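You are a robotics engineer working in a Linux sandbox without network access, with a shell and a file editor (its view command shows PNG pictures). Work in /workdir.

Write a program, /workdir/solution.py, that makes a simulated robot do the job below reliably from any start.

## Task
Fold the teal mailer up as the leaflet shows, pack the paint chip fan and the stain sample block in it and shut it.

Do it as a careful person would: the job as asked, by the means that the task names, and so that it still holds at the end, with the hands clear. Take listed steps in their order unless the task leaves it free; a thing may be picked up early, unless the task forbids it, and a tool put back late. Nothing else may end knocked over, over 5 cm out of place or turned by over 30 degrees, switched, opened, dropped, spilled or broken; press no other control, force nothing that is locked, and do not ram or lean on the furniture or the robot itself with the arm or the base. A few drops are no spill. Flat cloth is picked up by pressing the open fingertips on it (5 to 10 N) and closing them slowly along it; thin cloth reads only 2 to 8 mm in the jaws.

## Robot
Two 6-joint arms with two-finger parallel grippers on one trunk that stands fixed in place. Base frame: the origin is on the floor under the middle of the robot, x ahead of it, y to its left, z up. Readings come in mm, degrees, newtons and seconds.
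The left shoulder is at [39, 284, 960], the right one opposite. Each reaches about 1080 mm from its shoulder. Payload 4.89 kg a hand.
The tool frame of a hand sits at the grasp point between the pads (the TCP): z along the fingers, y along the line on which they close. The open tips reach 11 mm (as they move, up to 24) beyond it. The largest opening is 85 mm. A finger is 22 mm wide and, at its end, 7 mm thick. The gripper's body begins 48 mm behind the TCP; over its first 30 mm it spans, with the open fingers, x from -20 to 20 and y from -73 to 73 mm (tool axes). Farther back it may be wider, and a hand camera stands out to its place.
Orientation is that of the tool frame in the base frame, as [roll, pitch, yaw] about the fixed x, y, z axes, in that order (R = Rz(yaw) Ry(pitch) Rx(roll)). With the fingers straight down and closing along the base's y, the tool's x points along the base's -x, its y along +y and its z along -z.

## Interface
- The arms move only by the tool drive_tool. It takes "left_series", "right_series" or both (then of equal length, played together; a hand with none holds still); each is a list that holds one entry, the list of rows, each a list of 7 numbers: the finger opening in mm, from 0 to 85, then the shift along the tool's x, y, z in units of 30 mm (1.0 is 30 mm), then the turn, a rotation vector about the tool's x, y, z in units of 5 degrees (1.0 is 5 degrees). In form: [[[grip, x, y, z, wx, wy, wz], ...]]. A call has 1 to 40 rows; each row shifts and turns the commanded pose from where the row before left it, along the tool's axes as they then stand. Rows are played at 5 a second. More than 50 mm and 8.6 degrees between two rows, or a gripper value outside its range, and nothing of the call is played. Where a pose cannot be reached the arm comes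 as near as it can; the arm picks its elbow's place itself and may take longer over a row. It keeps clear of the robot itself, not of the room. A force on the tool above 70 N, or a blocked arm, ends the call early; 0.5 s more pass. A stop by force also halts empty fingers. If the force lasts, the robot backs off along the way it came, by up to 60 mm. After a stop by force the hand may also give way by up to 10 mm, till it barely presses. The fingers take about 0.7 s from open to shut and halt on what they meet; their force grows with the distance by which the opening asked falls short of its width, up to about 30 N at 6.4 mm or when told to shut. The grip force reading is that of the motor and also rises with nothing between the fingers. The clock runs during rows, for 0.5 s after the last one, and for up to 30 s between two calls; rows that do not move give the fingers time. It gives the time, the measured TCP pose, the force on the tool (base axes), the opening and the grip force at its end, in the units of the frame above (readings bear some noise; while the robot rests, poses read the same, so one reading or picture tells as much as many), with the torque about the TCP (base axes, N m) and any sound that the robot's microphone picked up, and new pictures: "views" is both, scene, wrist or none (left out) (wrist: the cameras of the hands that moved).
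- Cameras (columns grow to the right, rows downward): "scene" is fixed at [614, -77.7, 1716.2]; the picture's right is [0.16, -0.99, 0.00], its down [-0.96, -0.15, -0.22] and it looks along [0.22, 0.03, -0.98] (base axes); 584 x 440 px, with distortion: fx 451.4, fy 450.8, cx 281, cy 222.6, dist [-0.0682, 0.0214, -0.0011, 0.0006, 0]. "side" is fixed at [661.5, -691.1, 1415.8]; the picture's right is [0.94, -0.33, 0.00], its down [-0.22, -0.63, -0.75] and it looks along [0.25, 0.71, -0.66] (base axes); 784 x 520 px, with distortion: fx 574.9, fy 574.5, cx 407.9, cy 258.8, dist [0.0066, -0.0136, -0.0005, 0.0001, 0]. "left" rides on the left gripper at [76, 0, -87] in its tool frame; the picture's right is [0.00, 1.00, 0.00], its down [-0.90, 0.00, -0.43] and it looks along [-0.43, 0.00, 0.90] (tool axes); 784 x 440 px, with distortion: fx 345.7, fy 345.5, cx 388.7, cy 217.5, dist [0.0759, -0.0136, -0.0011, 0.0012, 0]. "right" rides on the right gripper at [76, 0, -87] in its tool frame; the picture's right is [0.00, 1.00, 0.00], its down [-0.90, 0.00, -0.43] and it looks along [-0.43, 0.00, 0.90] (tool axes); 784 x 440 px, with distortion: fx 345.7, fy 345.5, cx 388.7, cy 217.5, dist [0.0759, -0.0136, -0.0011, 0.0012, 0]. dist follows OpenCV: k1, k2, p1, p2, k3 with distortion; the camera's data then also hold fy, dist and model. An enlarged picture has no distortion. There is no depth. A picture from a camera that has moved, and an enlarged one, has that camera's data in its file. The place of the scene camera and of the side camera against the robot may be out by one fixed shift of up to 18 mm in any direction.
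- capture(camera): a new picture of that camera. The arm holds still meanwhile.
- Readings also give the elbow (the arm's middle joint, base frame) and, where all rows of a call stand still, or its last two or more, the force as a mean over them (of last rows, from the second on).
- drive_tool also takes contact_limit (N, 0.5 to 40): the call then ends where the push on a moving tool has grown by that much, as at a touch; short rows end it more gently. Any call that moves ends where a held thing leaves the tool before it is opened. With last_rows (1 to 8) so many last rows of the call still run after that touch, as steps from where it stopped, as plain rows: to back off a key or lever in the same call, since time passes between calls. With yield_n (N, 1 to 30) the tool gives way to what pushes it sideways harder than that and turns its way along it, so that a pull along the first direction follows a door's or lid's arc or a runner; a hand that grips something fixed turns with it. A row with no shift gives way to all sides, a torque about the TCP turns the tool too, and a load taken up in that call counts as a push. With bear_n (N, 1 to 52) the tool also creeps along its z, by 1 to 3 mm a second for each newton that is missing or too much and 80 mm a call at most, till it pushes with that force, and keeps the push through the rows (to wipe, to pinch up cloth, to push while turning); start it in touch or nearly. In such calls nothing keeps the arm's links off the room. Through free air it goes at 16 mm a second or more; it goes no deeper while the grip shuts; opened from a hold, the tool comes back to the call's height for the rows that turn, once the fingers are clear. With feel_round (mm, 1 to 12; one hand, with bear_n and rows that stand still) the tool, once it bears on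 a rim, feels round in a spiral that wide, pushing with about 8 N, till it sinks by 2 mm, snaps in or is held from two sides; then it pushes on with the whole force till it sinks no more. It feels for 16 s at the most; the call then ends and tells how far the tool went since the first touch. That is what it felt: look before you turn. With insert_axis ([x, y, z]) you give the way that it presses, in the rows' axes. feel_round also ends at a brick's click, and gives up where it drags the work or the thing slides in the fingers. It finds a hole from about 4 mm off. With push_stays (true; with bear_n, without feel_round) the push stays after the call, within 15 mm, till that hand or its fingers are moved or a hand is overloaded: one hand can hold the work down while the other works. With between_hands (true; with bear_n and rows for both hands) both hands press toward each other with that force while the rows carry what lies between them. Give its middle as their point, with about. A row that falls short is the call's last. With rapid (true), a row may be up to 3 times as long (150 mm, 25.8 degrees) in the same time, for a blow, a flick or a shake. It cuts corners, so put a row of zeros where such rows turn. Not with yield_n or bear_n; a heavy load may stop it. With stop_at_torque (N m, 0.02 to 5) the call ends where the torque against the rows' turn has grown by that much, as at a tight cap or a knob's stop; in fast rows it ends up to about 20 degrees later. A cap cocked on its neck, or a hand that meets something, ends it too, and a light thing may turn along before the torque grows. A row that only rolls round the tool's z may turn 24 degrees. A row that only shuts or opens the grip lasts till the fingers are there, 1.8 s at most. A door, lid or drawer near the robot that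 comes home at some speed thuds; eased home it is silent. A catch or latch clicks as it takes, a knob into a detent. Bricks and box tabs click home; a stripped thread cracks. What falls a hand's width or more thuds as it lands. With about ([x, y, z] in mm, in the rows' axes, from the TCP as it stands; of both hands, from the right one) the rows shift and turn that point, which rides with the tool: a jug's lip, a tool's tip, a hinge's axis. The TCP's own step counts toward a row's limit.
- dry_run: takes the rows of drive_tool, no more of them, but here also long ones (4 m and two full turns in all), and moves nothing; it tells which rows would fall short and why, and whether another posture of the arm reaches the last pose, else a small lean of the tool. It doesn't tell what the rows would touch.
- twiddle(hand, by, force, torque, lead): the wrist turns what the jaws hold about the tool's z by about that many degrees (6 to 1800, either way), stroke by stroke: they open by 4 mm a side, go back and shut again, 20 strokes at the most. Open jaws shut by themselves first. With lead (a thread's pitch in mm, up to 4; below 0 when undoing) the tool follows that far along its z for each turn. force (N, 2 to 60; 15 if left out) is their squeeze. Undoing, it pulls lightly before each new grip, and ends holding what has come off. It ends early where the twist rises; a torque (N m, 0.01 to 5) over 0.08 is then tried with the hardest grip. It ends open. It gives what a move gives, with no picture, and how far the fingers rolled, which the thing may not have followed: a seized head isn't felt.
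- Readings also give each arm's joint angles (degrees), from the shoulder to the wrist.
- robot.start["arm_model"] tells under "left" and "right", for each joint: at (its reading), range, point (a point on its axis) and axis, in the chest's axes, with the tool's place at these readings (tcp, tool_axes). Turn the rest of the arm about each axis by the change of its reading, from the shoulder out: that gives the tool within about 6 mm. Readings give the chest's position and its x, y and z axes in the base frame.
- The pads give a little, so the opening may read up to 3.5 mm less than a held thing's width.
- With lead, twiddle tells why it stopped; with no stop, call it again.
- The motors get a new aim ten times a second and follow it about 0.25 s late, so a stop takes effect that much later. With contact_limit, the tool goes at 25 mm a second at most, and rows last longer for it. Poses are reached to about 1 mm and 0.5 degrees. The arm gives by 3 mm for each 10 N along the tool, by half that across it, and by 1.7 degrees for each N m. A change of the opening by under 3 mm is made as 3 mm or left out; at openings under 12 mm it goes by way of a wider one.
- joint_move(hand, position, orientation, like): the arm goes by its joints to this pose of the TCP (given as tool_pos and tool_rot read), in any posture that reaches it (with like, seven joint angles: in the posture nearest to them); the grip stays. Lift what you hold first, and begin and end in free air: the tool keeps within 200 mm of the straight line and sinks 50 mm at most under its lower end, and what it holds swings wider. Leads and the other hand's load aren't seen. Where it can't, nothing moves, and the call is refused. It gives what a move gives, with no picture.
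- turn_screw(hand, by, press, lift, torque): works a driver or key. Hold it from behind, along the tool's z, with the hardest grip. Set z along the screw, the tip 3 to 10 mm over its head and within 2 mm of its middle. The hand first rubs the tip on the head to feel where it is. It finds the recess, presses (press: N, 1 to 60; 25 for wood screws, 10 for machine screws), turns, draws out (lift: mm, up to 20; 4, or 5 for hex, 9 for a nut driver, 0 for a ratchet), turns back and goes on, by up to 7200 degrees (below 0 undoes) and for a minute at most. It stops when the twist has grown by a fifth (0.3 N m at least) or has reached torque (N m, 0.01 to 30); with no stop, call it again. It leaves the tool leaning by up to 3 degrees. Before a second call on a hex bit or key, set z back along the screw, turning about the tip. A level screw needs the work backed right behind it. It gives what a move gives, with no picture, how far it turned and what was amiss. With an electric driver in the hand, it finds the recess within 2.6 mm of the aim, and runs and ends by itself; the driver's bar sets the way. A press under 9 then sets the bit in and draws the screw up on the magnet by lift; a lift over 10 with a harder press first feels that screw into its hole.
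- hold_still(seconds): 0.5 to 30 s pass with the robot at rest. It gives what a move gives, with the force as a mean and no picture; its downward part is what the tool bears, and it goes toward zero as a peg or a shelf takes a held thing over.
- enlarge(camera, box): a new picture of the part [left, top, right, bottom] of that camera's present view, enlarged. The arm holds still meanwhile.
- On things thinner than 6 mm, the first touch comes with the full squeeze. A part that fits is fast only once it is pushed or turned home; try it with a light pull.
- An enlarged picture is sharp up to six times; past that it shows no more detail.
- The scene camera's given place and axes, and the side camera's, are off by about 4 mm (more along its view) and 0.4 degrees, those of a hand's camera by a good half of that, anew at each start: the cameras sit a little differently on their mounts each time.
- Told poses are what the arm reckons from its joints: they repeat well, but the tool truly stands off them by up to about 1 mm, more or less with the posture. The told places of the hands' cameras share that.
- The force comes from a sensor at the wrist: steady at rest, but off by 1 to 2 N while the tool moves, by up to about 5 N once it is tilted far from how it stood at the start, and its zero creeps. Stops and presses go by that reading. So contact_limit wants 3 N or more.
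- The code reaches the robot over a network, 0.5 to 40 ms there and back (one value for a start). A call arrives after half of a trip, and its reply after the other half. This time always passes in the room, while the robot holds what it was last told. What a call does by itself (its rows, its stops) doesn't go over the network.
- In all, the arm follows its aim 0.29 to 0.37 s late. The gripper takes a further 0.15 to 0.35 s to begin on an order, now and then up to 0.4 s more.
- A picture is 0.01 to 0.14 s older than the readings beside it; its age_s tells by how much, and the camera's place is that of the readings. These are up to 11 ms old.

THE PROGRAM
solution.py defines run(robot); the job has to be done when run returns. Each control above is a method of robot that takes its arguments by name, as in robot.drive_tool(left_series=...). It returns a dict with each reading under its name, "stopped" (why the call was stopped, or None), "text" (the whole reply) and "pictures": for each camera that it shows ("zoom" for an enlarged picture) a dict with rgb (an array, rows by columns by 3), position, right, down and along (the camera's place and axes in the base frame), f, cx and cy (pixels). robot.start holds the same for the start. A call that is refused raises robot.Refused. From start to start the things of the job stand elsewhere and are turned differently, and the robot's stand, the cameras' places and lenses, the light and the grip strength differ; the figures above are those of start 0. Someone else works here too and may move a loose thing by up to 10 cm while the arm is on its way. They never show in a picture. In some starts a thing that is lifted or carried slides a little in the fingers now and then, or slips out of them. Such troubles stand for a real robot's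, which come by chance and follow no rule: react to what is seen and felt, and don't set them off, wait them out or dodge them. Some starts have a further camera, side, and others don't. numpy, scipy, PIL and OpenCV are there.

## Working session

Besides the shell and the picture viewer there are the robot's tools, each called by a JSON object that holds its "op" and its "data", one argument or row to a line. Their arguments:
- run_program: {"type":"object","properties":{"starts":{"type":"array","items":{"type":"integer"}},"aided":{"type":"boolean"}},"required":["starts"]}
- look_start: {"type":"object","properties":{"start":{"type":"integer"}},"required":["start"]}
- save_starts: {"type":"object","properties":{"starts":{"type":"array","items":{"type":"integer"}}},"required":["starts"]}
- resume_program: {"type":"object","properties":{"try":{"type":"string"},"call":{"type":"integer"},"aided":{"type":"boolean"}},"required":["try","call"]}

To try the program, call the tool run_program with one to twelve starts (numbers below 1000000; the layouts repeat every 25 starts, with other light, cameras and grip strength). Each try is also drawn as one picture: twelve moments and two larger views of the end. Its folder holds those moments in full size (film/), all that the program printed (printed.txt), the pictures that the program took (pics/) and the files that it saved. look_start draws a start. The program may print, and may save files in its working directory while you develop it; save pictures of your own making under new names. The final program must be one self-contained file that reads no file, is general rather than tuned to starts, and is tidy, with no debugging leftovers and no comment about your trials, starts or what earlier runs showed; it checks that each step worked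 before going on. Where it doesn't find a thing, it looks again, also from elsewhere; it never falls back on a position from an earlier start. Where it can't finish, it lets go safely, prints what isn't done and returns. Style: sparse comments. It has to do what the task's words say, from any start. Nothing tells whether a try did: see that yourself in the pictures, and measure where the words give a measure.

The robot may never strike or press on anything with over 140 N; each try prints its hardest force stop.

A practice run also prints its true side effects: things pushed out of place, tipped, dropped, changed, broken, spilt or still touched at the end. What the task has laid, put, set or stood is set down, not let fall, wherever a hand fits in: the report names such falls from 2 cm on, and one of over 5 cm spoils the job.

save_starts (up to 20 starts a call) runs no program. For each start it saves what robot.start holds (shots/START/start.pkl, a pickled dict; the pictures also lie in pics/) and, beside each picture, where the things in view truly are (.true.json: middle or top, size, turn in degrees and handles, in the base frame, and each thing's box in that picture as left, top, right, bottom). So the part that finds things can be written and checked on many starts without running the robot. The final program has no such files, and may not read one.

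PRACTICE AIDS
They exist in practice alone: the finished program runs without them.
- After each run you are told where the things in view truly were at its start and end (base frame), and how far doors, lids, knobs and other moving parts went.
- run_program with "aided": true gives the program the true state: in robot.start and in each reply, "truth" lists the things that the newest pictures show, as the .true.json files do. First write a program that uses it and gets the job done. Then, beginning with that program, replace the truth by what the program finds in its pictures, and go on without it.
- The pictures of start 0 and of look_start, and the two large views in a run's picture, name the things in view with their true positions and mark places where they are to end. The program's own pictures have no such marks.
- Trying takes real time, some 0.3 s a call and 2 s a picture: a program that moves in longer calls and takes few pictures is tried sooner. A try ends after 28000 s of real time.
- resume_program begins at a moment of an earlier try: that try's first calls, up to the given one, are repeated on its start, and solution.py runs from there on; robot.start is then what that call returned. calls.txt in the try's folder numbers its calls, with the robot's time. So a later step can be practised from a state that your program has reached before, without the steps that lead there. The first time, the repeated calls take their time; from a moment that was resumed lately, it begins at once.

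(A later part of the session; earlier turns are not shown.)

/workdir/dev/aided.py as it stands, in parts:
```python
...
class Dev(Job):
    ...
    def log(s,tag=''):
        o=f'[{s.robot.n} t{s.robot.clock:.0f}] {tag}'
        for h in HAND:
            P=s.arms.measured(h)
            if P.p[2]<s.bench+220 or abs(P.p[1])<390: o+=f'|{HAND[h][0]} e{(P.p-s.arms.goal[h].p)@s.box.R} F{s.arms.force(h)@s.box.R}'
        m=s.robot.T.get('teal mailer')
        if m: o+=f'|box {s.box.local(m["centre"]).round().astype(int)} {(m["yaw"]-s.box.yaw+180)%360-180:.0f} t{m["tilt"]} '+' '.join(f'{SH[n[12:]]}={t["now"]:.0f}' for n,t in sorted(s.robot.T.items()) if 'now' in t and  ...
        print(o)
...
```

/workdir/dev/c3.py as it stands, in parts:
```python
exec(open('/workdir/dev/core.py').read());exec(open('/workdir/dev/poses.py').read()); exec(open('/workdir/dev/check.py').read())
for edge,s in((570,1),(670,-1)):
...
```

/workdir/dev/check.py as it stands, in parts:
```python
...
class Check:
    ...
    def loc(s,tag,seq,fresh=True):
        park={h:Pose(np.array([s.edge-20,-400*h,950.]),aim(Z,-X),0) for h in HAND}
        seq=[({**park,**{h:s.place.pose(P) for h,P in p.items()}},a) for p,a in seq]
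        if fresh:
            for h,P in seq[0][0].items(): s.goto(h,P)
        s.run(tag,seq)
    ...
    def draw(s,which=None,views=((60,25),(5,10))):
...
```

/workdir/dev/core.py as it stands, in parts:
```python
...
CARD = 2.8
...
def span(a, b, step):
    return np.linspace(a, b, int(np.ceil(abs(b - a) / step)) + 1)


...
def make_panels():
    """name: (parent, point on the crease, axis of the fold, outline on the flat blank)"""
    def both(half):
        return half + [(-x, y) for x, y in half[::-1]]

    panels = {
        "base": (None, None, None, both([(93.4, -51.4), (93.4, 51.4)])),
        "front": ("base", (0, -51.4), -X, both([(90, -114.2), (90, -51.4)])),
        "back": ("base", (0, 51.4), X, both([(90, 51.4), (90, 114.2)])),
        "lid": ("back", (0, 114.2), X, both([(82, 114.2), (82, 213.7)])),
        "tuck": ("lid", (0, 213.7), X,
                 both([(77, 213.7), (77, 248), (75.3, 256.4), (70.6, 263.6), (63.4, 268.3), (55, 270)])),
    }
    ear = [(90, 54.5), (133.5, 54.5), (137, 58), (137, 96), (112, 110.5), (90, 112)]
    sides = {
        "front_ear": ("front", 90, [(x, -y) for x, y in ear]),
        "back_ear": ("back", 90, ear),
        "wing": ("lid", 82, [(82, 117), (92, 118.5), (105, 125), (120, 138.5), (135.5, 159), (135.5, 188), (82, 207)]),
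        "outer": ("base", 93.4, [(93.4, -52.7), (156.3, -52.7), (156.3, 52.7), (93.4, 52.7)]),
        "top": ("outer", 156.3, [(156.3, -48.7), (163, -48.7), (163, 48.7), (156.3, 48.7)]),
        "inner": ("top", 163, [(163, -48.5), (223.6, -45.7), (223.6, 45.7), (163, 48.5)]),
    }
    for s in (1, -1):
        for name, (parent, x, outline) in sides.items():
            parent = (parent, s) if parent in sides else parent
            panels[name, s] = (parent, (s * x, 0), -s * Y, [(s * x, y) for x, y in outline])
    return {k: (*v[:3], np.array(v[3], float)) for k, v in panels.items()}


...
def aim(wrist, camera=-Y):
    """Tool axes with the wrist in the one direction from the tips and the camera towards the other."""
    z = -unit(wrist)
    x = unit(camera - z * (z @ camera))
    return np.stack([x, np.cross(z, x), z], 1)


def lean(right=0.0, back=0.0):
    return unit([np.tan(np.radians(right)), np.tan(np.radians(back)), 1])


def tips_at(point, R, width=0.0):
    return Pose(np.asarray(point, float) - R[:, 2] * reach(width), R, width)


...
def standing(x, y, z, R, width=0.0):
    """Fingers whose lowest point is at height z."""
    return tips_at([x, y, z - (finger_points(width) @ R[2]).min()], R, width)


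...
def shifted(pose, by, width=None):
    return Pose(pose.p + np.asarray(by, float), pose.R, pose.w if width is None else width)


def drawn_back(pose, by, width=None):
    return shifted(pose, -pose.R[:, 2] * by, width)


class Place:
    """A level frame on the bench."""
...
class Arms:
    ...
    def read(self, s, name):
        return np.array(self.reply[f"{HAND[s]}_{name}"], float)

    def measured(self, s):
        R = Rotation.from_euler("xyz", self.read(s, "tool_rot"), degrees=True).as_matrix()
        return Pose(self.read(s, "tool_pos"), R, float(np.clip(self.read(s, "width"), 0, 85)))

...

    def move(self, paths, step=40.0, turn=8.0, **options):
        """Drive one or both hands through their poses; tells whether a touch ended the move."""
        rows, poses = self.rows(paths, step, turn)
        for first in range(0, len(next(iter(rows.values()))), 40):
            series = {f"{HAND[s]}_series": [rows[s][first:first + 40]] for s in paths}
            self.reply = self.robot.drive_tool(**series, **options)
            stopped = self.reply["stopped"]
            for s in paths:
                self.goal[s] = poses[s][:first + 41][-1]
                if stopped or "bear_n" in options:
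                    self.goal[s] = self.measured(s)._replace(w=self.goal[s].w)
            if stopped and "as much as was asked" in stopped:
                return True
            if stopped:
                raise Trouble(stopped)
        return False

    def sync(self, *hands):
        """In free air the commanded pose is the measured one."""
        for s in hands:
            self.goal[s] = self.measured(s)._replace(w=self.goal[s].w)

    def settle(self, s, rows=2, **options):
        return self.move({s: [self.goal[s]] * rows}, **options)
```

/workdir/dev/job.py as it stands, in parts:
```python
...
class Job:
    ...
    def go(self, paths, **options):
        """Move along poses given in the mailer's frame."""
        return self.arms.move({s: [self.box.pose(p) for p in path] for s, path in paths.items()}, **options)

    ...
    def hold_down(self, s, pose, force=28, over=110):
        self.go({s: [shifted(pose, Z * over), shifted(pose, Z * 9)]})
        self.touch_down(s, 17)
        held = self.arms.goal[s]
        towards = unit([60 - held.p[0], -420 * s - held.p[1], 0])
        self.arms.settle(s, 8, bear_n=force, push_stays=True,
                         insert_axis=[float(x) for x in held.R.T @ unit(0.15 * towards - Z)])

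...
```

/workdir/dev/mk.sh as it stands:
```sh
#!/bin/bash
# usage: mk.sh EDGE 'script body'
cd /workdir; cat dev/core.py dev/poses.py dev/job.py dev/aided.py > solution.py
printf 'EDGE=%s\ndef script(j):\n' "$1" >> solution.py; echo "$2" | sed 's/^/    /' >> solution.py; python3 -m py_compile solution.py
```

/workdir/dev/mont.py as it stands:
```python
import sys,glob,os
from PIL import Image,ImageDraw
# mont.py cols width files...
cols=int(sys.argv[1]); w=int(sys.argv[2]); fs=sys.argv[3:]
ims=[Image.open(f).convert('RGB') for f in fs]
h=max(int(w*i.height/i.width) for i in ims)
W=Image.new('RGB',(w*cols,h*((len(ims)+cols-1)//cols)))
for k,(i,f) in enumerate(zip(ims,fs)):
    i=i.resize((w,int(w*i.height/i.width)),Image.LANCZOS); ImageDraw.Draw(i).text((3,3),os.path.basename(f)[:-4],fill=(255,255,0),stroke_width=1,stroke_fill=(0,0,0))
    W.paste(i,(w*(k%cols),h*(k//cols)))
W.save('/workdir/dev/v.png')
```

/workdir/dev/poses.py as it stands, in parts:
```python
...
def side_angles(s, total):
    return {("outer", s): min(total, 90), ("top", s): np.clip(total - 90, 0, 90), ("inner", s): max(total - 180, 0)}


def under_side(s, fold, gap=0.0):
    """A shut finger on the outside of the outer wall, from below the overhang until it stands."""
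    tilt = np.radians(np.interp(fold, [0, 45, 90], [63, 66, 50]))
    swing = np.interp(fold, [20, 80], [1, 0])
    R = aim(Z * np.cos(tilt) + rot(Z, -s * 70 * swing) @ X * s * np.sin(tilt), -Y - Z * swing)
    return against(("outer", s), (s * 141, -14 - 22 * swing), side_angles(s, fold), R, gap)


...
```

```bash
cd /workdir; cut -c1-200 runs/014_start23/printed.txt | head -30; cut -c1-200 runs/012_start11/printed.txt | head -40
```

```text
[9 t19] caged|r e[ 0.1 -0.7 -0.8] F[ 0.2 -0.3 -0.4]|l e[-0.7  0.4  0. ] F[ 0.2 -0.4 -0.7]|box [1 1 2] 0 t0 
[13 t26] hold|r e[0. 0. 0.] F[-4.4  3.2 26.5]|l e[-1.2  0.3  0.2] F[0.  0.3 0.2]|box [1 0 1] 0 t0 
[14 t30] entry|r e[ 0.  -0.1  0. ] F[-3.9  4.2 31.3]|l e[-1.1  0.6  0.1] F[ 0.2 -1.6 -1.2]|box [ 1 -1  1] 0 t0 
[16 t33] pinch 2.8|r e[ 0.  -0.3  0. ] F[-4.3  3.7 32. ]|l e[-0.2  0.8  0.5] F[ 2.4  0.4 -0.2]|box [ 1 -1  1] 0 t0 lW=24
[17 t37] back (np.float64(54.608695652173914), np.float64(0.0), np.float64(0.0))|r e[ 0.  -0.6 -0.1] F[-4.6  2.9 32.2]|l e[-0.8  1.8 -0.3] F[ 2.4  1.2 -2.4]|box [ 0 -1  1] 0 t0 B=52 L=3
[18 t39] back (np.float64(88.73913043478261), np.float64(-15.406544150605109), np.float64(0.0))|r e[ 0.1 -0.8 -0.1] F[-4.3  2.4 31.4]|l e[-0.7  2.1  1.6] F[-0.4  3.8  1.9]|box [ 0 -1  1] 0 t0 B=85 L=-
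[19 t42] back (np.float64(129.69565217391303), np.float64(-37.36261766024204), np.float64(0.0))|r e[ 0.1 -1.1 -0.1] F[-4.3  1.5 31.9]|l e[-0.7  0.9  4.5] F[ 2.3 -1.4  9.1]|box [ 0 -1  1] 0 t0 B=126 L=
[20 t45] back (np.float64(157.0), np.float64(-52.0), np.float64(0.0))|r e[ 0.1 -1.1 -0.2] F[-4.   1.6 31.2]|l e[-0.5  0.7  9.6] F[ 3.   0.2 20.5]|box [ 0 -2  1] 0 t0 B=149 lBE=-31 L=-43 rBE=-31
[21 t49] back (np.float64(90.0), np.float64(-25.0), 0)|r e[ 0.  -1.1 -0.2] F[-4.5  1.1 32. ]|l e[-1.2  0.1  1.5] F[-0.9 -1.5  2.4]|box [ 0 -2  1] 0 t0 B=88 lBE=-15 L=-23
[26 t58] rest|r e[ -0.9   0.9 -13.6] F[-2.2  0.8 -1.8]|box [ 0 -4  1] 0 t0 B=71 lBE=-15 lW=7 L=-19 rBE=-15
[29 t65] entry|r e[ -2.1  -0.4 -12.5] F[-2.1 -0.7  0.1]|box [0 0 1] -1 t0 B=71 lBE=-15 lW=7 L=-19 rBE=-15
[31 t68] pinch 2.8|r e[ -2.5  -0.5 -12.1] F[-3.  -1.1  1.3]|box [-14   2  28] 0 t26 B=69 lBE=-15 lFE=64 lW=7 L=-19 rBE=-15
[32 t71] front (np.float64(40.95652173913044), np.float64(17.52173913043478))|r e[ -2.2  -0.2 -12.1] F[-2.3 -2.2  1.8]|box [-69  46  16] 58 t67 B=67 F=9 lBE=-15 lFE=85 lW=7 L=-19 rBE=-15
[33 t74] front (np.float64(88.73913043478261), np.float64(2.252173913043478))|r e[ -1.2   0.  -10.8] F[-0.4 -2.8  6.6]|box [-79  77  -4] 80 t86 B=65 lBE=-15 lFE=81 lW=7 L=-19 rBE=-15
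[34 t77] front (np.float64(129.69565217391303), np.float64(-16.67124332570556))|r e[ -1.6  -0.  -13.2] F[ 0.2 -1.7  1.7]|box [ -45  -14 -112] 70 t109 B=56 lBE=-15 lFE=56 lW=7 L=-19 rBE=-11
[35 t80] front (np.float64(157.0), np.float64(-32.0))|r e[ -1.7  -0.1 -13.8] F[ 0.6 -1.9  1.5]|box [ -54  -56 -124] 67 t106 B=58 lBE=-15 lFE=44 lW=7 L=-19 rBE=-11
[36 t84] front (np.float64(90.0), np.float64(0.0))|r e[ -2.    0.7 -12.5] F[-0.5 -1.5  0.9]|box [-63  37 -74] 86 t102 B=58 lBE=-15 lFE=86 lW=7 L=-19 rBE=-11
  SOUND ['heard: thud']
[40 t90] rest|box [ 162  -38 -720] 88 t0 
[2 t4] touch | l [-0.3 39.6 14.1] e[0. 0. 0.] F[-0.1 -0.3  1.1] w85.2 | box [692.0, -45.0, 723.0] -89.0 t0 
[3 t7] drag | l [-0.9  3.8 13.8] e[0. 0. 0.] F[-0.5  2.2  6.7] w85.6 | box [663.0, -46.0, 723.0] -88.0 t0 
[7 t14] hold | l [-29.9  33.7  26.7] e[0. 0. 0.] F[-2.2 -7.8 23.3] w0.0 | box [663.0, -46.0, 723.0] -88.0 t0 
[8 t18] under | r [  34.4 -128.2  -17.2] e[-0.6 -0.6  0.2] F[-4.2 -1.6  2.9] w0.0 | box [663.0, -46.0, 723.0] -88.0 t0 
15 -5:0.0(T0.0) 5:5.4(T1.9) 15:8.6(T2.9) 15:8.6(T2.7) 5:5.7(T0.9) -5:1.3(T-0.4) -10:1.3(T-0.2) -10:1.3(T-0.2)
30 10:8.1(T2.3) 20:9.1(T3.5) 30:10.8(T1.7) 30:10.8(T0.5) 20:8.9(T0.5) 10:8.4(T0.1) -5:1.2(T-0.4) -10:1.2(T-0.3)
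50 30:11.2(T3.3) 40:11.2(T3.8) 50:14.2(T4.5) 50:14.2(T4.1) 40:11.3(T2.6) 30:9.7(T-0.3) 15:8.2(T1.4) -10:1.2(T-0.2)
70 50:14.3(T4.8) 60:24.0(T2.5) 70:37.8(T4.8) 70:37.8(T4.4) 60:32.8(T1.7) 50:31.1(T0.4) 35:29.6(T0.4) 10:17.6(T-0.2)
90 70:55.9(T3.2) 80:67.4(T3.9) 90:80.3(T2.7) 90:80.3(T2.5) 80:75.1(T1.3) 70:65.2(T0.6) 55:51.3(T-0.0) 30:42.3(T-0.6)
110 90:82.6(T2.1) 100:93.0(T1.5) 110:102.9(T1.0) 110:102.9(T0.8) 100:94.1(T0.2) 90:84.5(T-0.0) 75:69.8(T-0.3) 50:56.2(T-0.9)
130 110:103.3(T0.7) 120:113.1(T0.5) 130:123.5(T0.2) 130:123.6(T-0.1) 120:113.8(T-1.3) 110:104.6(T-1.0) 95:90.1(T-0.4) 70:69.2(T-0.8)
150 130:125.0(T-0.1) 140:135.3(T1.0) 150:143.2(T8.3) 150:143.5(T6.2) 140:136.2(T-1.5) 130:126.1(T-2.0) 115:110.3(T-1.5) 90:85.3(T-1.3)
[72 t133]  | l [-29.7  36.5  26.7] e[0.2 2.8 0. ] F[ 0.   1.1 24.8] w0.0 | r [ 34.3 -71.8  72.9] e[-0.7 -0.4  0.6] F[-1.3 -0.2  1.2] w0.0 | box [666.0, -47.0, 723.0] -87.0 t0 F=85 lFE=-6 rFE=-6
82.0(T-0.9)
82.0(T-0.9)
82.0(T-1.0)
82.0(T-1.0)
```

```bash
cd /workdir; cat >> dev/poses.py <<'EOF'


def on_base(s, x=30, y=12, tilt=20):
    """The holding hand's shut fingers on the base, leaning to its own side."""
    return standing(s * x, y, CARD, aim(lean(s * tilt, -4)))


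def across_side(s, inner, outer, z):
    """Upright jaws across a side wall, their pads at the two distances from the mailer's middle."""
    return tips_at([s * (inner + outer) / 2, -6, z], aim(Z), outer - inner)
EOF
cat > dev/c5.py <<'EOF'
exec(open('/workdir/dev/core.py').read());exec(open('/workdir/dev/poses.py').read()); exec(open('/workdir/dev/check.py').read())
for edge,s in((620,1),):
    box=Place([edge+10,0,722],-90); C=Check(box,edge); A={'front':84,'back':80}
    A['front_ear',s]=A['back_ear',s]=90
    H=on_base(-s)
    C.loc('lift',[({-s:H,s:under_side(s,t)},{**A,**side_angles(s,t)}) for t in span(-8,90,6)])
    for inner,outer,z,t in((110,180,105,90),(60,130,85,150),(46,116,76,180),(46,104,45,205),(60,96,35,225),(85,95,25,270)):
        C.loc(f'roll{t}',[({-s:H,s:across_side(s,inner,outer,z)},{**A,**side_angles(s,t)})])
    C.draw(which=[2,4,5,6],views=((0,5),(60,25)))
EOF
python3 dev/c5.py
```

```text
lift[18]: R tip/outer+ -0@1, R tip/top+ 0@14, R tip/inner+ 1@8, L tip/base 1@0, L tip/table 3@0, R knuckle/inner+ -4@11, R tip/front_ear+ 3@17
roll90[1]: R tip/inner+ 3@0, L tip/base 1@0, L tip/table 3@0
roll150[1]: R tip/inner+ -2@0, L tip/base 1@0, L tip/table 3@0
roll180[1]: L tip/base 1@0, L tip/table 3@0, hands 22@0
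roll205[1]: R tip/inner+ -0@0, L tip/base 1@0, L tip/table 3@0, hands 15@0
roll225[1]: R tip/inner+ -1@0, R tip/outer+ 1@0, R tip/top+ 1@0, L tip/base 1@0, L tip/table 3@0, hands 20@0
roll270[1]: R tip/front_ear+ 4@0, R tip/outer+ 0@0, R tip/top+ 1@0, R tip/inner+ 0@0, R knuckle/top+ 2@0, R knuckle/inner+ 2@0, R knuckle/outer+ 2@0, L tip/base 1@0, L tip/table 3@0
```

View /workdir/dev/v.png

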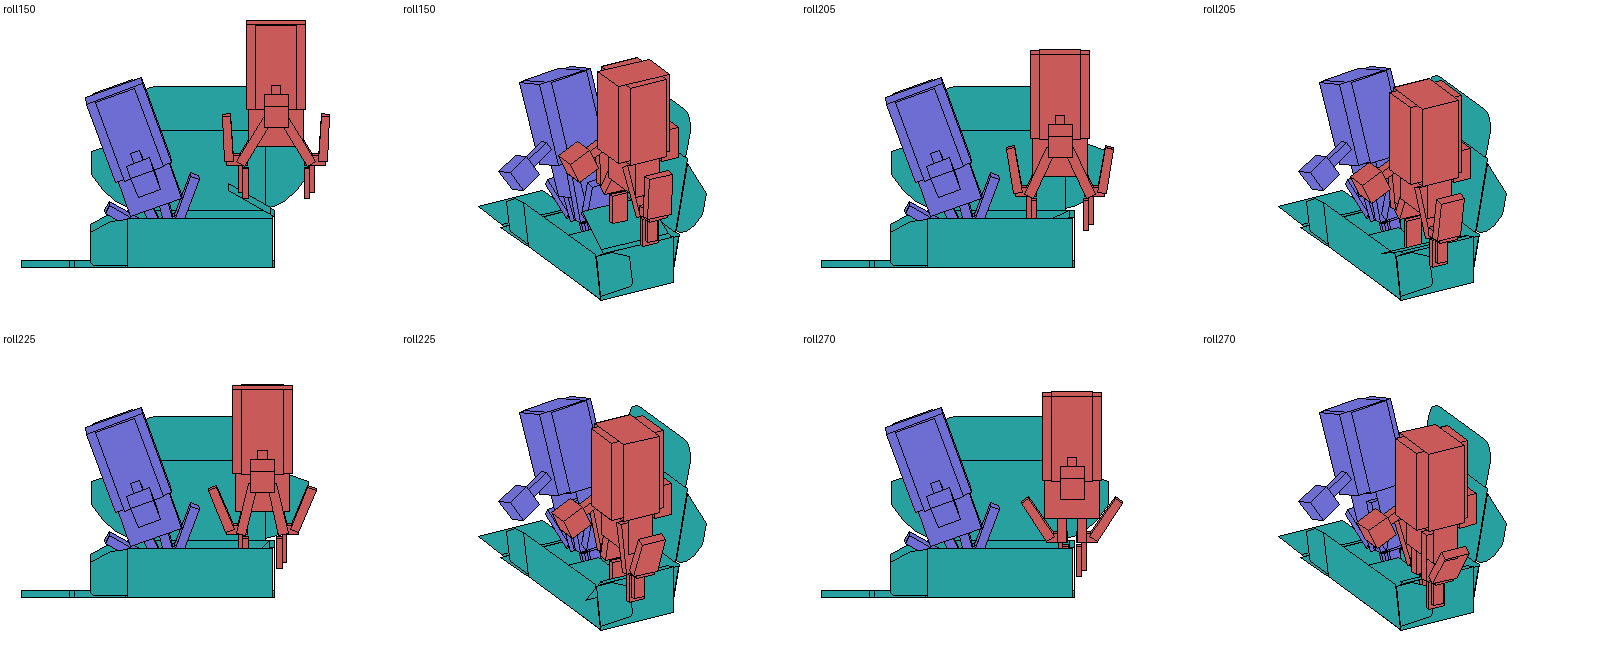

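```bash
cd /workdir; cat >> dev/job.py <<'EOF'

    def lift_side(self, s):
        start = under_side(s, -6, 3)
        self.go({s: [shifted(drawn_back(start, 70), Z * 70), drawn_back(start, 50)]})
        self.arms.sync(s)
        for a, b in ((-6, 15), (15, 30), (30, 60), (60, 92)):
            self.go({s: [under_side(s, t) for t in span(a, b, 6)]}, step=9, turn=5)
            self.log(f"side {b}")
        self.go({s: [under_side(s, 70), drawn_back(under_side(s, 50), 60)]}, step=15)
        self.log("rest")

    def roll_side(self, s):
        self.go({s: [shifted(across_side(s, 215, 285, 105), Z * 30), across_side(s, 215, 285, 105)]})
        for stage in ((110, 180, 105), (75, 145, 98), (55, 125, 85), (44, 114, 76), (44, 104, 62), (46, 97, 45),
                      (52, 96, 38), (60, 96, 33), (70, 96, 28), (78, 96, 25)):
            self.go({s: [across_side(s, *stage)]}, step=6)
            self.log(f"roll {stage}")
        self.go({s: [across_side(s, 85, 95, 25)._replace(w=0)]}, step=4)
        self.arms.settle(s, 4)
        self.log(f"squeezed {self.arms.measured(s).w}")
EOF
sed -i 's/def log(s,tag=..):/def log(s,tag=""):/' dev/aided.py
dev/mk.sh 620 'j.near=-1; j.look(); j.watch="OTI"
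j.grip(-1,30); j.go({-1:[drawn_back(on_back_end(-1,90,30),80), shifted(drawn_back(on_back_end(-1,90,30),80),Z*120,0)]}); j.log("free"); j.look()
j.hold_down(-1,on_base(-1),32); j.log("held")
j.lift_side(1); j.snap("a")
j.roll_side(1); j.snap("b")
j.go({1:[across_side(1,72,108,25)]}); j.arms.settle(1,3); j.log("open"); j.rise(1); j.park(1); j.log("off"); j.snap("c")'
```

```text
(no output)
```

{"op": "resume_program", "data": {
  "try": "016_start23",
  "call": 66,
  "aided": true
}}

```text
start 23: the program ran to its end; ended at 203 s after 36 calls; force stops 0; side effects: wj mailer is still touched; picture: runs/019_start23/film.png
truly, at the start (base frame, mm): teal mailer middle [791.0, -69.0, 723.0], turned -9.0 degrees; paint chip fan middle [885.0, 329.0, 731.0], turned -126.0 degrees; teal mailer inside top [792.0, -65.0, 725.0], turned -9.0 degrees; stain sample block middle [832.0, -322.0, 731.0], turned -10.0 degrees; teal mailer left front ear middle [667.0, -131.0, 723.0], turned to -0.0 degrees (shut 90.0, open 0.0); teal mailer front wall middle [778.0, -151.0, 723.0], turned to 0.0 degrees (shut 90.0, open 0.0); teal mailer left inner wall middle [600.0, -38.0, 723.0], turned to -0.0 degrees (shut 90.0, open 0.0); teal mailer left wall top middle [633.0, -43.0, 723.0], turned to -0.0 degrees (shut 90.0, open 0.0); teal mailer left outer wall middle [668.0, -49.0, 723.0], turned to -0.0 degrees (shut 90.0, open 0.0); teal mailer right front ear middle [889.0, -168.0, 723.0], turned to -0.0 degrees (shut 90.0, open 0.0)
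truly, at the end (base frame, mm): teal mailer middle [633.0, 1.0, 723.0], turned -86.0 degrees; paint chip fan middle [885.0, 329.0, 731.0], turned -126.0 degrees; teal mailer inside top [637.0, 1.0, 725.0], turned -86.0 degrees; stain sample block middle [832.0, -322.0, 731.0], turned -10.0 degrees; teal mailer back wall middle [695.0, 5.0, 753.0], turned to 69.5 degrees (shut 90.0, open 0.0); teal mailer front wall middle [572.0, -3.0, 753.0], turned to 73.3 degrees (shut 90.0, open 0.0); teal mailer left outer wall middle [624.0, 126.0, 724.0], turned to 0.8 degrees (shut 90.0, open 0.0); teal mailer left back ear middle [689.0, 117.0, 751.0], turned to -4.8 degrees (shut 90.0, open 0.0); teal mailer left front ear middle [564.0, 109.0, 752.0], turned to -2.8 degrees (shut 90.0, open 0.0); teal mailer lid middle [725.0, 7.0, 829.0], turned to -1.6 degrees (shut 90.0, open 0.0); teal mailer left wall top middle [622.0, 160.0, 724.0], turned to -0.0 degrees (shut 90.0, open 0.0); teal mailer left lid wing middle [718.0, 112.0, 829.0], turned to 0.0 degrees (shut 90.0, open 0.0); teal mailer right back ear middle [682.0, -95.0, 759.0], turned to 67.3 degrees (shut 90.0, open 0.0); teal mailer right front ear middle [597.0, -105.0, 757.0], turned to 53.1 degrees (shut 90.0, open 0.0); teal mailer left inner wall middle [620.0, 194.0, 725.0], turned to -0.0 degrees (shut 90.0, open 0.0); teal mailer right outer wall middle [641.0, -121.0, 737.0], turned to 25.6 degrees (shut 90.0, open 0.0)
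truly, parts that move: teal mailer left front ear turns from 90 (shut) to 0 (open) degrees: -0 at the start, -2.8 to -0 on the way, -2.8 at the end; teal mailer front wall turns from 90 (shut) to 0 (open) degrees: 0 at the start, 0 to 81.7 on the way, 73.3 at the end; teal mailer left inner wall turns from 90 (shut) to 0 (open) degrees: -0 at the start, -0 to -0 on the way, -0 at the end; teal mailer left wall top turns from 90 (shut) to 0 (open) degrees: -0 at the start, -0 to -0 on the way, -0 at the end; teal mailer left outer wall turns from 90 (shut) to 0 (open) degrees: -0 at the start, -0 to 1 on the way, 0.8 at the end; teal mailer right front ear turns from 90 (shut) to 0 (open) degrees: -0 at the start, -0 to 89.5 on the way, 53.1 at the end; teal mailer left back ear turns from 90 (shut) to 0 (open) degrees: -0.3 at the start, -4.8 to -0.3 on the way, -4.8 at the end; teal mailer left lid wing turns from 90 (shut) to 0 (open) degrees: 0 at the start, 0 to 0 on the way, 0 at the end
3.2 31.3]|box [-1  5  1] 4 t0 B=69 F=70 lBE=-5 lO=0 lT=0 rBE=90 rFE=90 rI=-1 rO=90 rT=-0
[13 t174] rest|r e[-0.1  0.9 -0.7] F[ 1.1 -2.7 -1.2]|l e[-0.9  2.2  0.1] F[-0.2  3.3 31.5]|box [-1  5  1] 4 t0 B=69 F=70 lBE=-5 lO=0 lT=0 rFE=66 rI=-0 rO=41 rT=-0
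[17 t181] roll (110, 180, 105)|r e[ 1.1  1.3 -0.6] F[-0.1 -0.2  0. ]|l e[-0.9  2.1  0.1] F[ 0.4  3.1 31.4]|box [-1  5  1] 4 t0 B=69 F=70 lBE=-5 lO=0 rBE=67 rFE=66 rI=-0 rO=41 rT=-0
[18 t183] roll (75, 145, 98)|r e[ 1.   1.3 -1.4] F[0.6 0.4 0. ]|l e[-0.9  2.1  0.1] F[ 0.4  3.1 31.1]|box [-1  5  1] 4 t0 B=69 F=70 lBE=-5 lO=0 rBE=67 rFE=66 rI=-0 rO=41 rT=-0
[19 t184] roll (55, 125, 85)|r e[ 1.4  1.1 -1.7] F[ 0.2 -0.6  0.2]|l e[-0.9  2.1  0.1] F[ 0.6  2.6 31.5]|box [-1  5  1] 4 t0 B=69 F=70 lBE=-5 lO=0 rBE=67 rFE=66 rI=-0 rO=41 rT=-0
[20 t186] roll (44, 114, 76)|r e[ 1.2  1.6 -1.6] F[-0.1 -0.6  0. ]|l e[-0.9  2.1  0.1] F[ 0.4  2.7 31.5]|box [-1  5  1] 4 t0 B=69 F=70 lBE=-5 lO=0 rBE=67 rFE=66 rI=-0 rO=41 rT=-0
[21 t187] roll (44, 104, 62)|r e[ 0.5  1.4 -1.6] F[-0.  -0.3  0.3]|l e[-0.9  2.1  0.1] F[ 0.3  3.  30.8]|box [-1  5  1] 4 t0 B=69 F=70 lBE=-5 lO=0 rBE=67 rFE=66 rI=-0 rO=41 rT=-0
[22 t188] roll (46, 97, 45)|r e[2.3 4.6 4.1] F[ 2.5  5.7 11.8]|l e[-0.9  2.   0.1] F[ 0.5  3.5 30.7]|box [-1  5  1] 4 t0 B=69 F=76 lBE=-5 lO=0 rBE=67 rFE=63 rI=-0 rO=31 rT=-0
[23 t189] roll (52, 96, 38)|r e[2.  7.1 8.2] F[ 2.6 10.6 18.7]|l e[-0.9  1.7  0.5] F[ 0.5  2.4 33. ]|box [-1  5  2] 3 t2 B=69 F=82 lBE=-5 lO=0 rBE=67 rFE=64 rI=-0 rO=23 rT=-0
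[24 t190] roll (60, 96, 33)|r e[ 1.3  1.3 -1.4] F[-0.7  0.  -0.3]|l e[-1.1  0.8 -0.1] F[-0.9 -0.1 33.2]|box [-1  4  1] 3 t0 B=70 F=78 lBE=-5 lO=1 rBE=67 rFE=60 rI=-0 rO=26 rT=-0
[25 t192] roll (70, 96, 28)|r e[ 1.5  1.1 -2. ] F[-0.4  0.2  0.4]|l e[-1.1  0.8 -0.1] F[-0.4  0.7 33. ]|box [-1  4  1] 3 t0 B=70 F=77 lBE=-5 lO=1 rBE=67 rFE=59 rI=-0 rO=26 rT=-0
[26 t194] roll (78, 96, 25)|r e[ 0.8  1.4 -1.6] F[-0.  -0.5  0. ]|l e[-1.1  0.8 -0.1] F[-0.5  0.5 33. ]|box [-1  4  1] 3 t0 B=70 F=77 lBE=-5 lO=1 rBE=67 rFE=59 rI=-0 rO=26 rT=-0
[28 t196] squeezed 0.0|r e[ 0.9  1.2 -1.3] F[-0.3 -0.1 -0.2]|l e[-1.1  0.8 -0.1] F[-0.4  0.5 33.1]|box [-1  4  1] 3 t0 B=70 F=76 lBE=-5 lO=1 rBE=67 rFE=58 rI=-0 rO=26 rT=-0
[32 t199] open|r e[ 0.8  0.7 -1.3] F[-1.  -0.   0.5]|l e[-1.1  0.8 -0.1] F[-0.3  0.5 33.1]|box [-1  4  1] 3 t0 B=70 F=74 lBE=-5 lO=1 lT=-0 rBE=67 rFE=48 rI=-0 rO=21 rT=-0
[34 t203] off|l e[-1.1  0.8 -0.1] F[-1.3  0.5 33.4]|box [-1  4  1] 3 t0 B=70 F=73 lBE=-5 lI=-0 lO=1 lT=-0 rBE=67 rFE=53 rO=26
```

```bash
cd /workdir; head -7 runs/019_start23/printed.txt | cut -c1-220; python3 dev/mont.py 3 500 runs/019_start23/{a,b,c}.png
```

```text
[3 t149] free|r e[-0.2 -0.1 -0.2] F[-0.1 -3.2 -2.5]|l e[-0.6 -0.3  0.3] F[ 0.   0.5 -2.2]|box [ 0 -1  1] -1 t0 B=80 F=78 lBE=-5 rBE=67 rFE=66 rI=0 rO=0 rT=0 T=-1
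[7 t158] held|r e[-0.2 -0.7  0.4] F[-0.2 -2.9 -2.5]|l e[0. 0. 0.] F[ 1.1 -1.8 26.7]|box [0 0 1] -1 t0 B=80 F=78 lBE=-5 lO=0 rBE=67 rFE=66 rI=0 rO=0 rT=0
[9 t163] side 15|r e[ 0.6  0.  -0.4] F[ 1.4 -2.2 -0.9]|l e[0. 0. 0.] F[ 1.7 -1.9 32.3]|box [0 1 1] -1 t0 B=80 F=78 lBE=-5 lO=0 lT=0 rBE=67 rFE=66 rI=0 rO=14 rT=0
[10 t165] side 30|r e[ 0.7  0.2 -0.4] F[ 1.4 -2.6 -1.6]|l e[0.  0.1 0. ] F[ 1.3 -2.1 32.4]|box [0 1 1] -1 t0 B=80 F=78 lBE=-5 lO=0 lT=0 rBE=67 rFE=66 rI=0 rO=29 rT=0
[11 t168] side 60|r e[ 1.  -0.1 -0.2] F[ 0.9 -6.  -4.6]|l e[-0.7  2.2  0.1] F[ 1.1  3.3 30.4]|box [-1  5  1] 3 t0 B=70 F=70 lBE=-5 lO=0 lT=0 rBE=76 rFE=76 rI=-1 rO=59 rT=-1
[12 t171] side 92|r e[0.8 0.3 0. ] F[ 1.5 -2.7 -3.2]|l e[-0.9  2.2  0.1] F[ 0.5  3.2 31.3]|box [-1  5  1] 4 t0 B=69 F=70 lBE=-5 lO=0 lT=0 rBE=90 rFE=90 rI=-1 rO=90 rT=-0
[13 t174] rest|r e[-0.1  0.9 -0.7] F[ 1.1 -2.7 -1.2]|l e[-0.9  2.2  0.1] F[-0.2  3.3 31.5]|box [-1  5  1] 4 t0 B=69 F=70 lBE=-5 lO=0 lT=0 rFE=66 rI=-0 rO=41 rT=-0
```

View /workdir/dev/v.png

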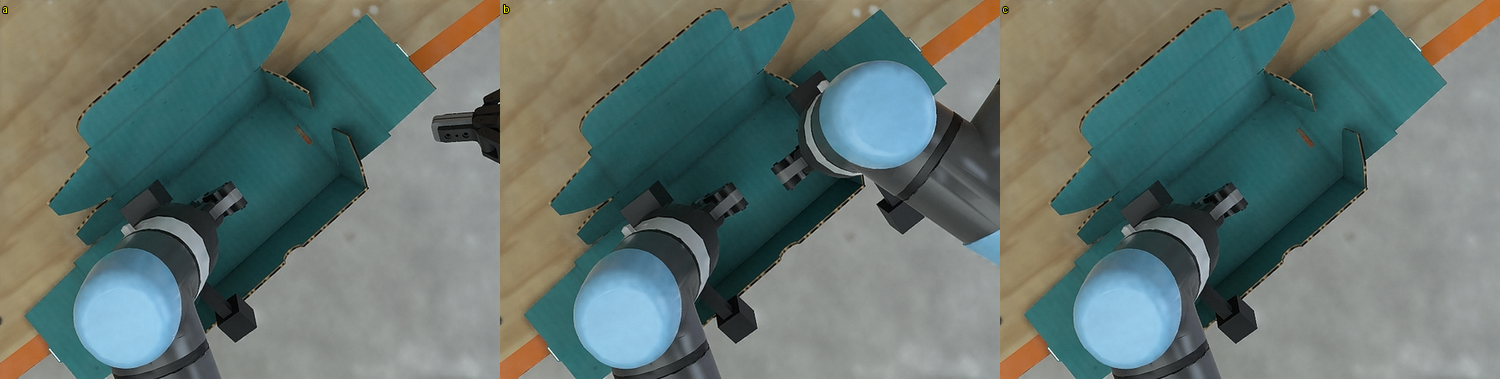

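```bash
cd /workdir; python3 - <<'EOF'
import re
s=open('dev/job.py').read()
s=s.replace('''        self.go({s: [under_side(s, 70), drawn_back(under_side(s, 50), 60)]}, step=15)
        self.log("rest")
''','')
s=s.replace('''        self.go({s: [shifted(across_side(s, 215, 285, 105), Z * 30), across_side(s, 215, 285, 105)]})
        for stage in ((110, 180, 105), (75''','''        self.go({s: [tips_at([s * 108, -20, 105], aim(lean(s * 25)))]}, step=12, turn=5)
        for stage in ((114, 184, 108), (95, 165, 106), (75''')
open('dev/job.py','w').write(s)
s=open('dev/poses.py').read()
s=s.replace("(s * 141, -14 - 22 * swing)","(s * 141, -36)")
open('dev/poses.py','w').write(s)
EOF
dev/mk.sh 620 'j.near=-1; j.look(); j.watch="OTI"
j.grip(-1,30); j.go({-1:[drawn_back(on_back_end(-1,90,30),80), shifted(drawn_back(on_back_end(-1,90,30),80),Z*120,0)]}); j.look()
j.hold_down(-1,on_base(-1),32)
j.lift_side(1)
j.roll_side(1); j.snap("b")
j.go({1:[across_side(1,72,108,25)]}); j.arms.settle(1,3); j.log("open"); j.rise(1); j.park(1); j.log("off"); j.snap("c")'
```

```text
(no output)
```

{"op": "resume_program", "data": {
  "try": "016_start23",
  "call": 66,
  "aided": true
}}

```text
start 23: the program ran to its end; ended at 188 s after 23 calls; force stops 0; side effects: wj mailer is still touched; wj mailer right side is still touched; wj mailer right inner is still touched; picture: runs/020_start23/film.png
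truly, at the start (base frame, mm): teal mailer middle [791.0, -69.0, 723.0], turned -9.0 degrees; paint chip fan middle [885.0, 329.0, 731.0], turned -126.0 degrees; teal mailer inside top [792.0, -65.0, 725.0], turned -9.0 degrees; stain sample block middle [832.0, -322.0, 731.0], turned -10.0 degrees; teal mailer left front ear middle [667.0, -131.0, 723.0], turned to -0.0 degrees (shut 90.0, open 0.0); teal mailer front wall middle [778.0, -151.0, 723.0], turned to 0.0 degrees (shut 90.0, open 0.0); teal mailer left inner wall middle [600.0, -38.0, 723.0], turned to -0.0 degrees (shut 90.0, open 0.0); teal mailer left wall top middle [633.0, -43.0, 723.0], turned to -0.0 degrees (shut 90.0, open 0.0); teal mailer left outer wall middle [668.0, -49.0, 723.0], turned to -0.0 degrees (shut 90.0, open 0.0); teal mailer right front ear middle [889.0, -168.0, 723.0], turned to -0.0 degrees (shut 90.0, open 0.0)
truly, at the end (base frame, mm): teal mailer middle [630.0, 0.0, 723.0], turned -90.0 degrees; paint chip fan middle [885.0, 329.0, 731.0], turned -126.0 degrees; teal mailer inside top [634.0, 0.0, 725.0], turned -90.0 degrees; stain sample block middle [832.0, -322.0, 731.0], turned -10.0 degrees; teal mailer right inner wall middle [630.0, -75.0, 762.0], turned to 91.1 degrees (shut 90.0, open 0.0); teal mailer right wall top middle [630.0, -91.0, 788.0], turned to 64.9 degrees (shut 90.0, open 0.0); teal mailer right outer wall middle [630.0, -94.0, 755.0], turned to 88.8 degrees (shut 90.0, open 0.0); teal mailer right front ear middle [589.0, -90.0, 760.0], turned to 89.3 degrees (shut 90.0, open 0.0); teal mailer right back ear middle [672.0, -90.0, 760.0], turned to 89.4 degrees (shut 90.0, open 0.0); teal mailer back wall middle [693.0, 1.0, 753.0], turned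 to 67.7 degrees (shut 90.0, open 0.0); teal mailer front wall middle [567.0, 0.0, 753.0], turned to 68.8 degrees (shut 90.0, open 0.0); teal mailer left outer wall middle [629.0, 125.0, 724.0], turned to 0.4 degrees (shut 90.0, open 0.0); teal mailer left back ear middle [694.0, 113.0, 751.0], turned to -4.8 degrees (shut 90.0, open 0.0); teal mailer left front ear middle [566.0, 112.0, 751.0], turned to -2.8 degrees (shut 90.0, open 0.0); teal mailer right lid wing middle [726.0, -104.0, 828.0], turned to 0.6 degrees (shut 90.0, open 0.0); teal mailer left wall top middle [629.0, 160.0, 724.0], turned to 0.0 degrees (shut 90.0, open 0.0)
truly, parts that move: teal mailer left front ear turns from 90 (shut) to 0 (open) degrees: -0 at the start, -2.8 to -0 on the way, -2.8 at the end; teal mailer front wall turns from 90 (shut) to 0 (open) degrees: 0 at the start, 0 to 77.5 on the way, 68.8 at the end; teal mailer left inner wall turns from 90 (shut) to 0 (open) degrees: -0 at the start, -0 to -0 on the way, -0 at the end; teal mailer left wall top turns from 90 (shut) to 0 (open) degrees: -0 at the start, -0 to -0 on the way, 0 at the end; teal mailer left outer wall turns from 90 (shut) to 0 (open) degrees: -0 at the start, -0 to 0.4 on the way, 0.4 at the end; teal mailer right front ear turns from 90 (shut) to 0 (open) degrees: -0 at the start, -0 to 108.3 on the way, 89.3 at the end; teal mailer left back ear turns from 90 (shut) to 0 (open) degrees: -0.3 at the start, -4.8 to -0.3 on the way, -4.8 at the end; teal mailer left lid wing turns from 90 (shut) to 0 (open) degrees: 0 at the start, 0 to 0 on the way, 0 at the end
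.2 -0.3 -0.4] F[ 1.3 -1.9 -1.4]|l e[0.  0.1 0. ] F[ 1.1 -1.8 32.2]|box [0 1 1] -1 t0 B=80 F=78 lBE=-5 lO=0 lT=0 rBE=67 rFE=66 rI=0 rO=13 rT=0
[10 t165] side 30|r e[ 0.3 -0.1 -0.6] F[ 2.5 -2.4 -1.7]|l e[0.  0.1 0. ] F[ 0.8 -1.8 32.3]|box [0 1 1] -1 t0 B=80 F=78 lBE=-5 lO=0 lT=0 rBE=67 rFE=66 rI=0 rO=29 rT=0
[11 t168] side 60|r e[ 0.4  0.5 -0.2] F[ 1.6 -3.3 -3.3]|l e[0.  0.2 0. ] F[ 1.5 -1.4 31.6]|box [0 1 1] -1 t0 B=69 F=70 lBE=-5 lO=0 lT=0 rBE=75 rFE=76 rI=0 rO=59 rT=0
[12 t171] side 92|r e[ 0.2 -0.5 -0.6] F[ 1.5 -1.8 -2.8]|l e[-0.1  0.2  0. ] F[ 1.2 -1.7 31.8]|box [0 1 1] -1 t0 B=69 F=70 lBE=-5 lO=0 lT=0 rBE=89 rFE=89 rI=0 rO=89 rT=0
[14 t175] roll (114, 184, 108)|r e[-0.   0.6 -0.9] F[ 0.5 -0.4  0. ]|l e[-0.1  0.2  0. ] F[ 1.5 -1.5 32.3]|box [0 1 1] -1 t0 B=69 F=70 lBE=-5 lO=0 rBE=87 rFE=87 rI=4 rO=84 rT=5
[15 t177] roll (95, 165, 106)|r e[ 0.2  0.6 -1.3] F[ 1.8 -0.4 -0.1]|l e[-0.1  0.3  0. ] F[ 1.3 -1.4 31.5]|box [0 1 1] -1 t0 B=69 F=70 lBE=-5 lO=0 rBE=90 rFE=90 rI=7 rO=90 rT=9
[16 t178] roll (75, 145, 98)|r e[ 0.5  0.7 -0.9] F[ 1.4 -0.8  1.8]|l e[-0.2  0.3  0. ] F[ 1.3 -0.9 31.7]|box [0 1 1] -1 t0 B=69 F=70 lBE=-5 lO=0 rBE=99 rFE=100 rI=13 rO=93 rT=22
[17 t180] roll (55, 125, 85)|r e[ 0.   0.3 -0.8] F[ 1.8 -0.6  1.8]|l e[-0.2  0.3  0. ] F[ 1.3 -1.2 31.4]|box [0 1 1] -1 t0 B=69 F=70 lBE=-5 lO=0 rBE=106 rFE=107 rI=13 rO=96 rT=42
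[18 t181] roll (44, 114, 76)|r e[ 0.   0.5 -0.2] F[1.8 0.3 1.6]|l e[-0.2  0.3  0. ] F[ 1.5 -1.1 31.9]|box [0 1 1] -1 t0 B=69 F=70 lBE=-5 lO=0 rBE=107 rFE=108 rI=13 rO=96 rT=52
[19 t182] roll (44, 104, 62)|r e[-0.5  0.6  0.1] F[1.  0.8 3.2]|l e[-0.2  0.3  0. ] F[ 0.8 -1.  31.7]|box [0 1 1] -1 t0 B=68 F=70 lBE=-5 lO=0 rBE=100 rFE=101 rI=23 rO=92 rT=67
[20 t183] roll (46, 97, 45)|r e[-0.4  0.2 -0.3] F[-0.3  0.   3.1]|l e[-0.2  0.3  0. ] F[ 1.1 -0.8 31.9]|box [0 1 1] -1 t0 B=68 F=69 lBE=-5 lO=0 rBE=96 rFE=97 rI=47 rO=90 rT=72
[21 t185] roll (52, 96, 38)|r e[-0.4  0.9 -0.6] F[ 1.1 -0.7  2.2]|l e[-0.2  0.3  0. ] F[ 0.7 -0.9 31.7]|box [0 1 1] -1 t0 B=68 F=69 lBE=-5 lO=0 rBE=93 rFE=94 rI=62 rO=90 rT=68
[22 t186] roll (60, 96, 33)|r e[ 0.3  0.9 -0.2] F[ 1.5 -0.5  3.7]|l e[-0.2  0.3  0. ] F[ 1.1 -0.7 32. ]|box [0 1 1] -1 t0 B=68 F=69 lBE=-5 lO=0 rBE=92 rFE=92 rI=76 rO=90 rT=67
TROUBLE stopped in row 2 (right hand): the held thing left the tool; the commanded pose is now the measured one
[23 t188] |r e[0. 0. 0.] F[0.  0.9 3. ]|l e[-0.3  0.4  0. ] F[ 1.2 -0.9 31.8]|box [0 1 1] -1 t0 B=68 F=69 lBE=-5 lO=0 lT=0 rBE=89 rFE=89 rI=91 rO=89 rT=65
```

```bash
cd /workdir
tail -3 runs/020_start23/calls.txt
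python3 - <<'EOF'
s=open('/workdir/dev/core.py').read()
s=s.replace('''            if stopped and "as much as was asked" in stopped:
                return True
''','''            if stopped and "as much as was asked" in stopped:
                return True
            if stopped and loose and "left the tool" in stopped:
                return self.move({s: path[-1:] for s, path in paths.items()}, step, turn, loose - 1, **options)
''').replace("def move(self, paths, step=40.0, turn=8.0, **options):","def move(self, paths, step=40.0, turn=8.0, loose=0, **options):")
open('/workdir/dev/core.py','w').write(s)
EOF
dev/mk.sh 620 'j.near=-1; j.look(); j.watch="OTI"; s=1
for st in ((70,96,28),(78,96,25)):
    j.go({s:[across_side(s,*st)]},step=6,loose=3); j.log(str(st))
j.go({s: [across_side(s, 85, 95, 25)._replace(w=0)]}, step=4,loose=3); j.arms.settle(s,4,loose=3); j.log(f"squeezed {j.arms.measured(s).w}")
j.rise(-1,height=200); j.arms.sync(-1); j.log("anchor off"); j.snap("a")
R=aim(lean(-35,-10))
def P(wall,f,gap=0): return against(wall,(-20,(1 if wall=="back" else -1)*100),{wall:f},R if wall=="front" else aim(lean(-62,0)),gap)
j.go({-1:[shifted(P("front",60,10),Z*120),P("front",60,10)]})
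for f in (75,82,90,94):
    j.go({-1:[P("front",f)]},step=4); j.log(f"front {f} w{j.arms.measured(s).w}")
j.go({-1:[P("front",60,10),shifted(P("front",60,10),Z*120)]}); j.log("off")'
```

```text
87 185.0 s drive_tool
88 186.4 s drive_tool
89 187.8 s drive_tool
```

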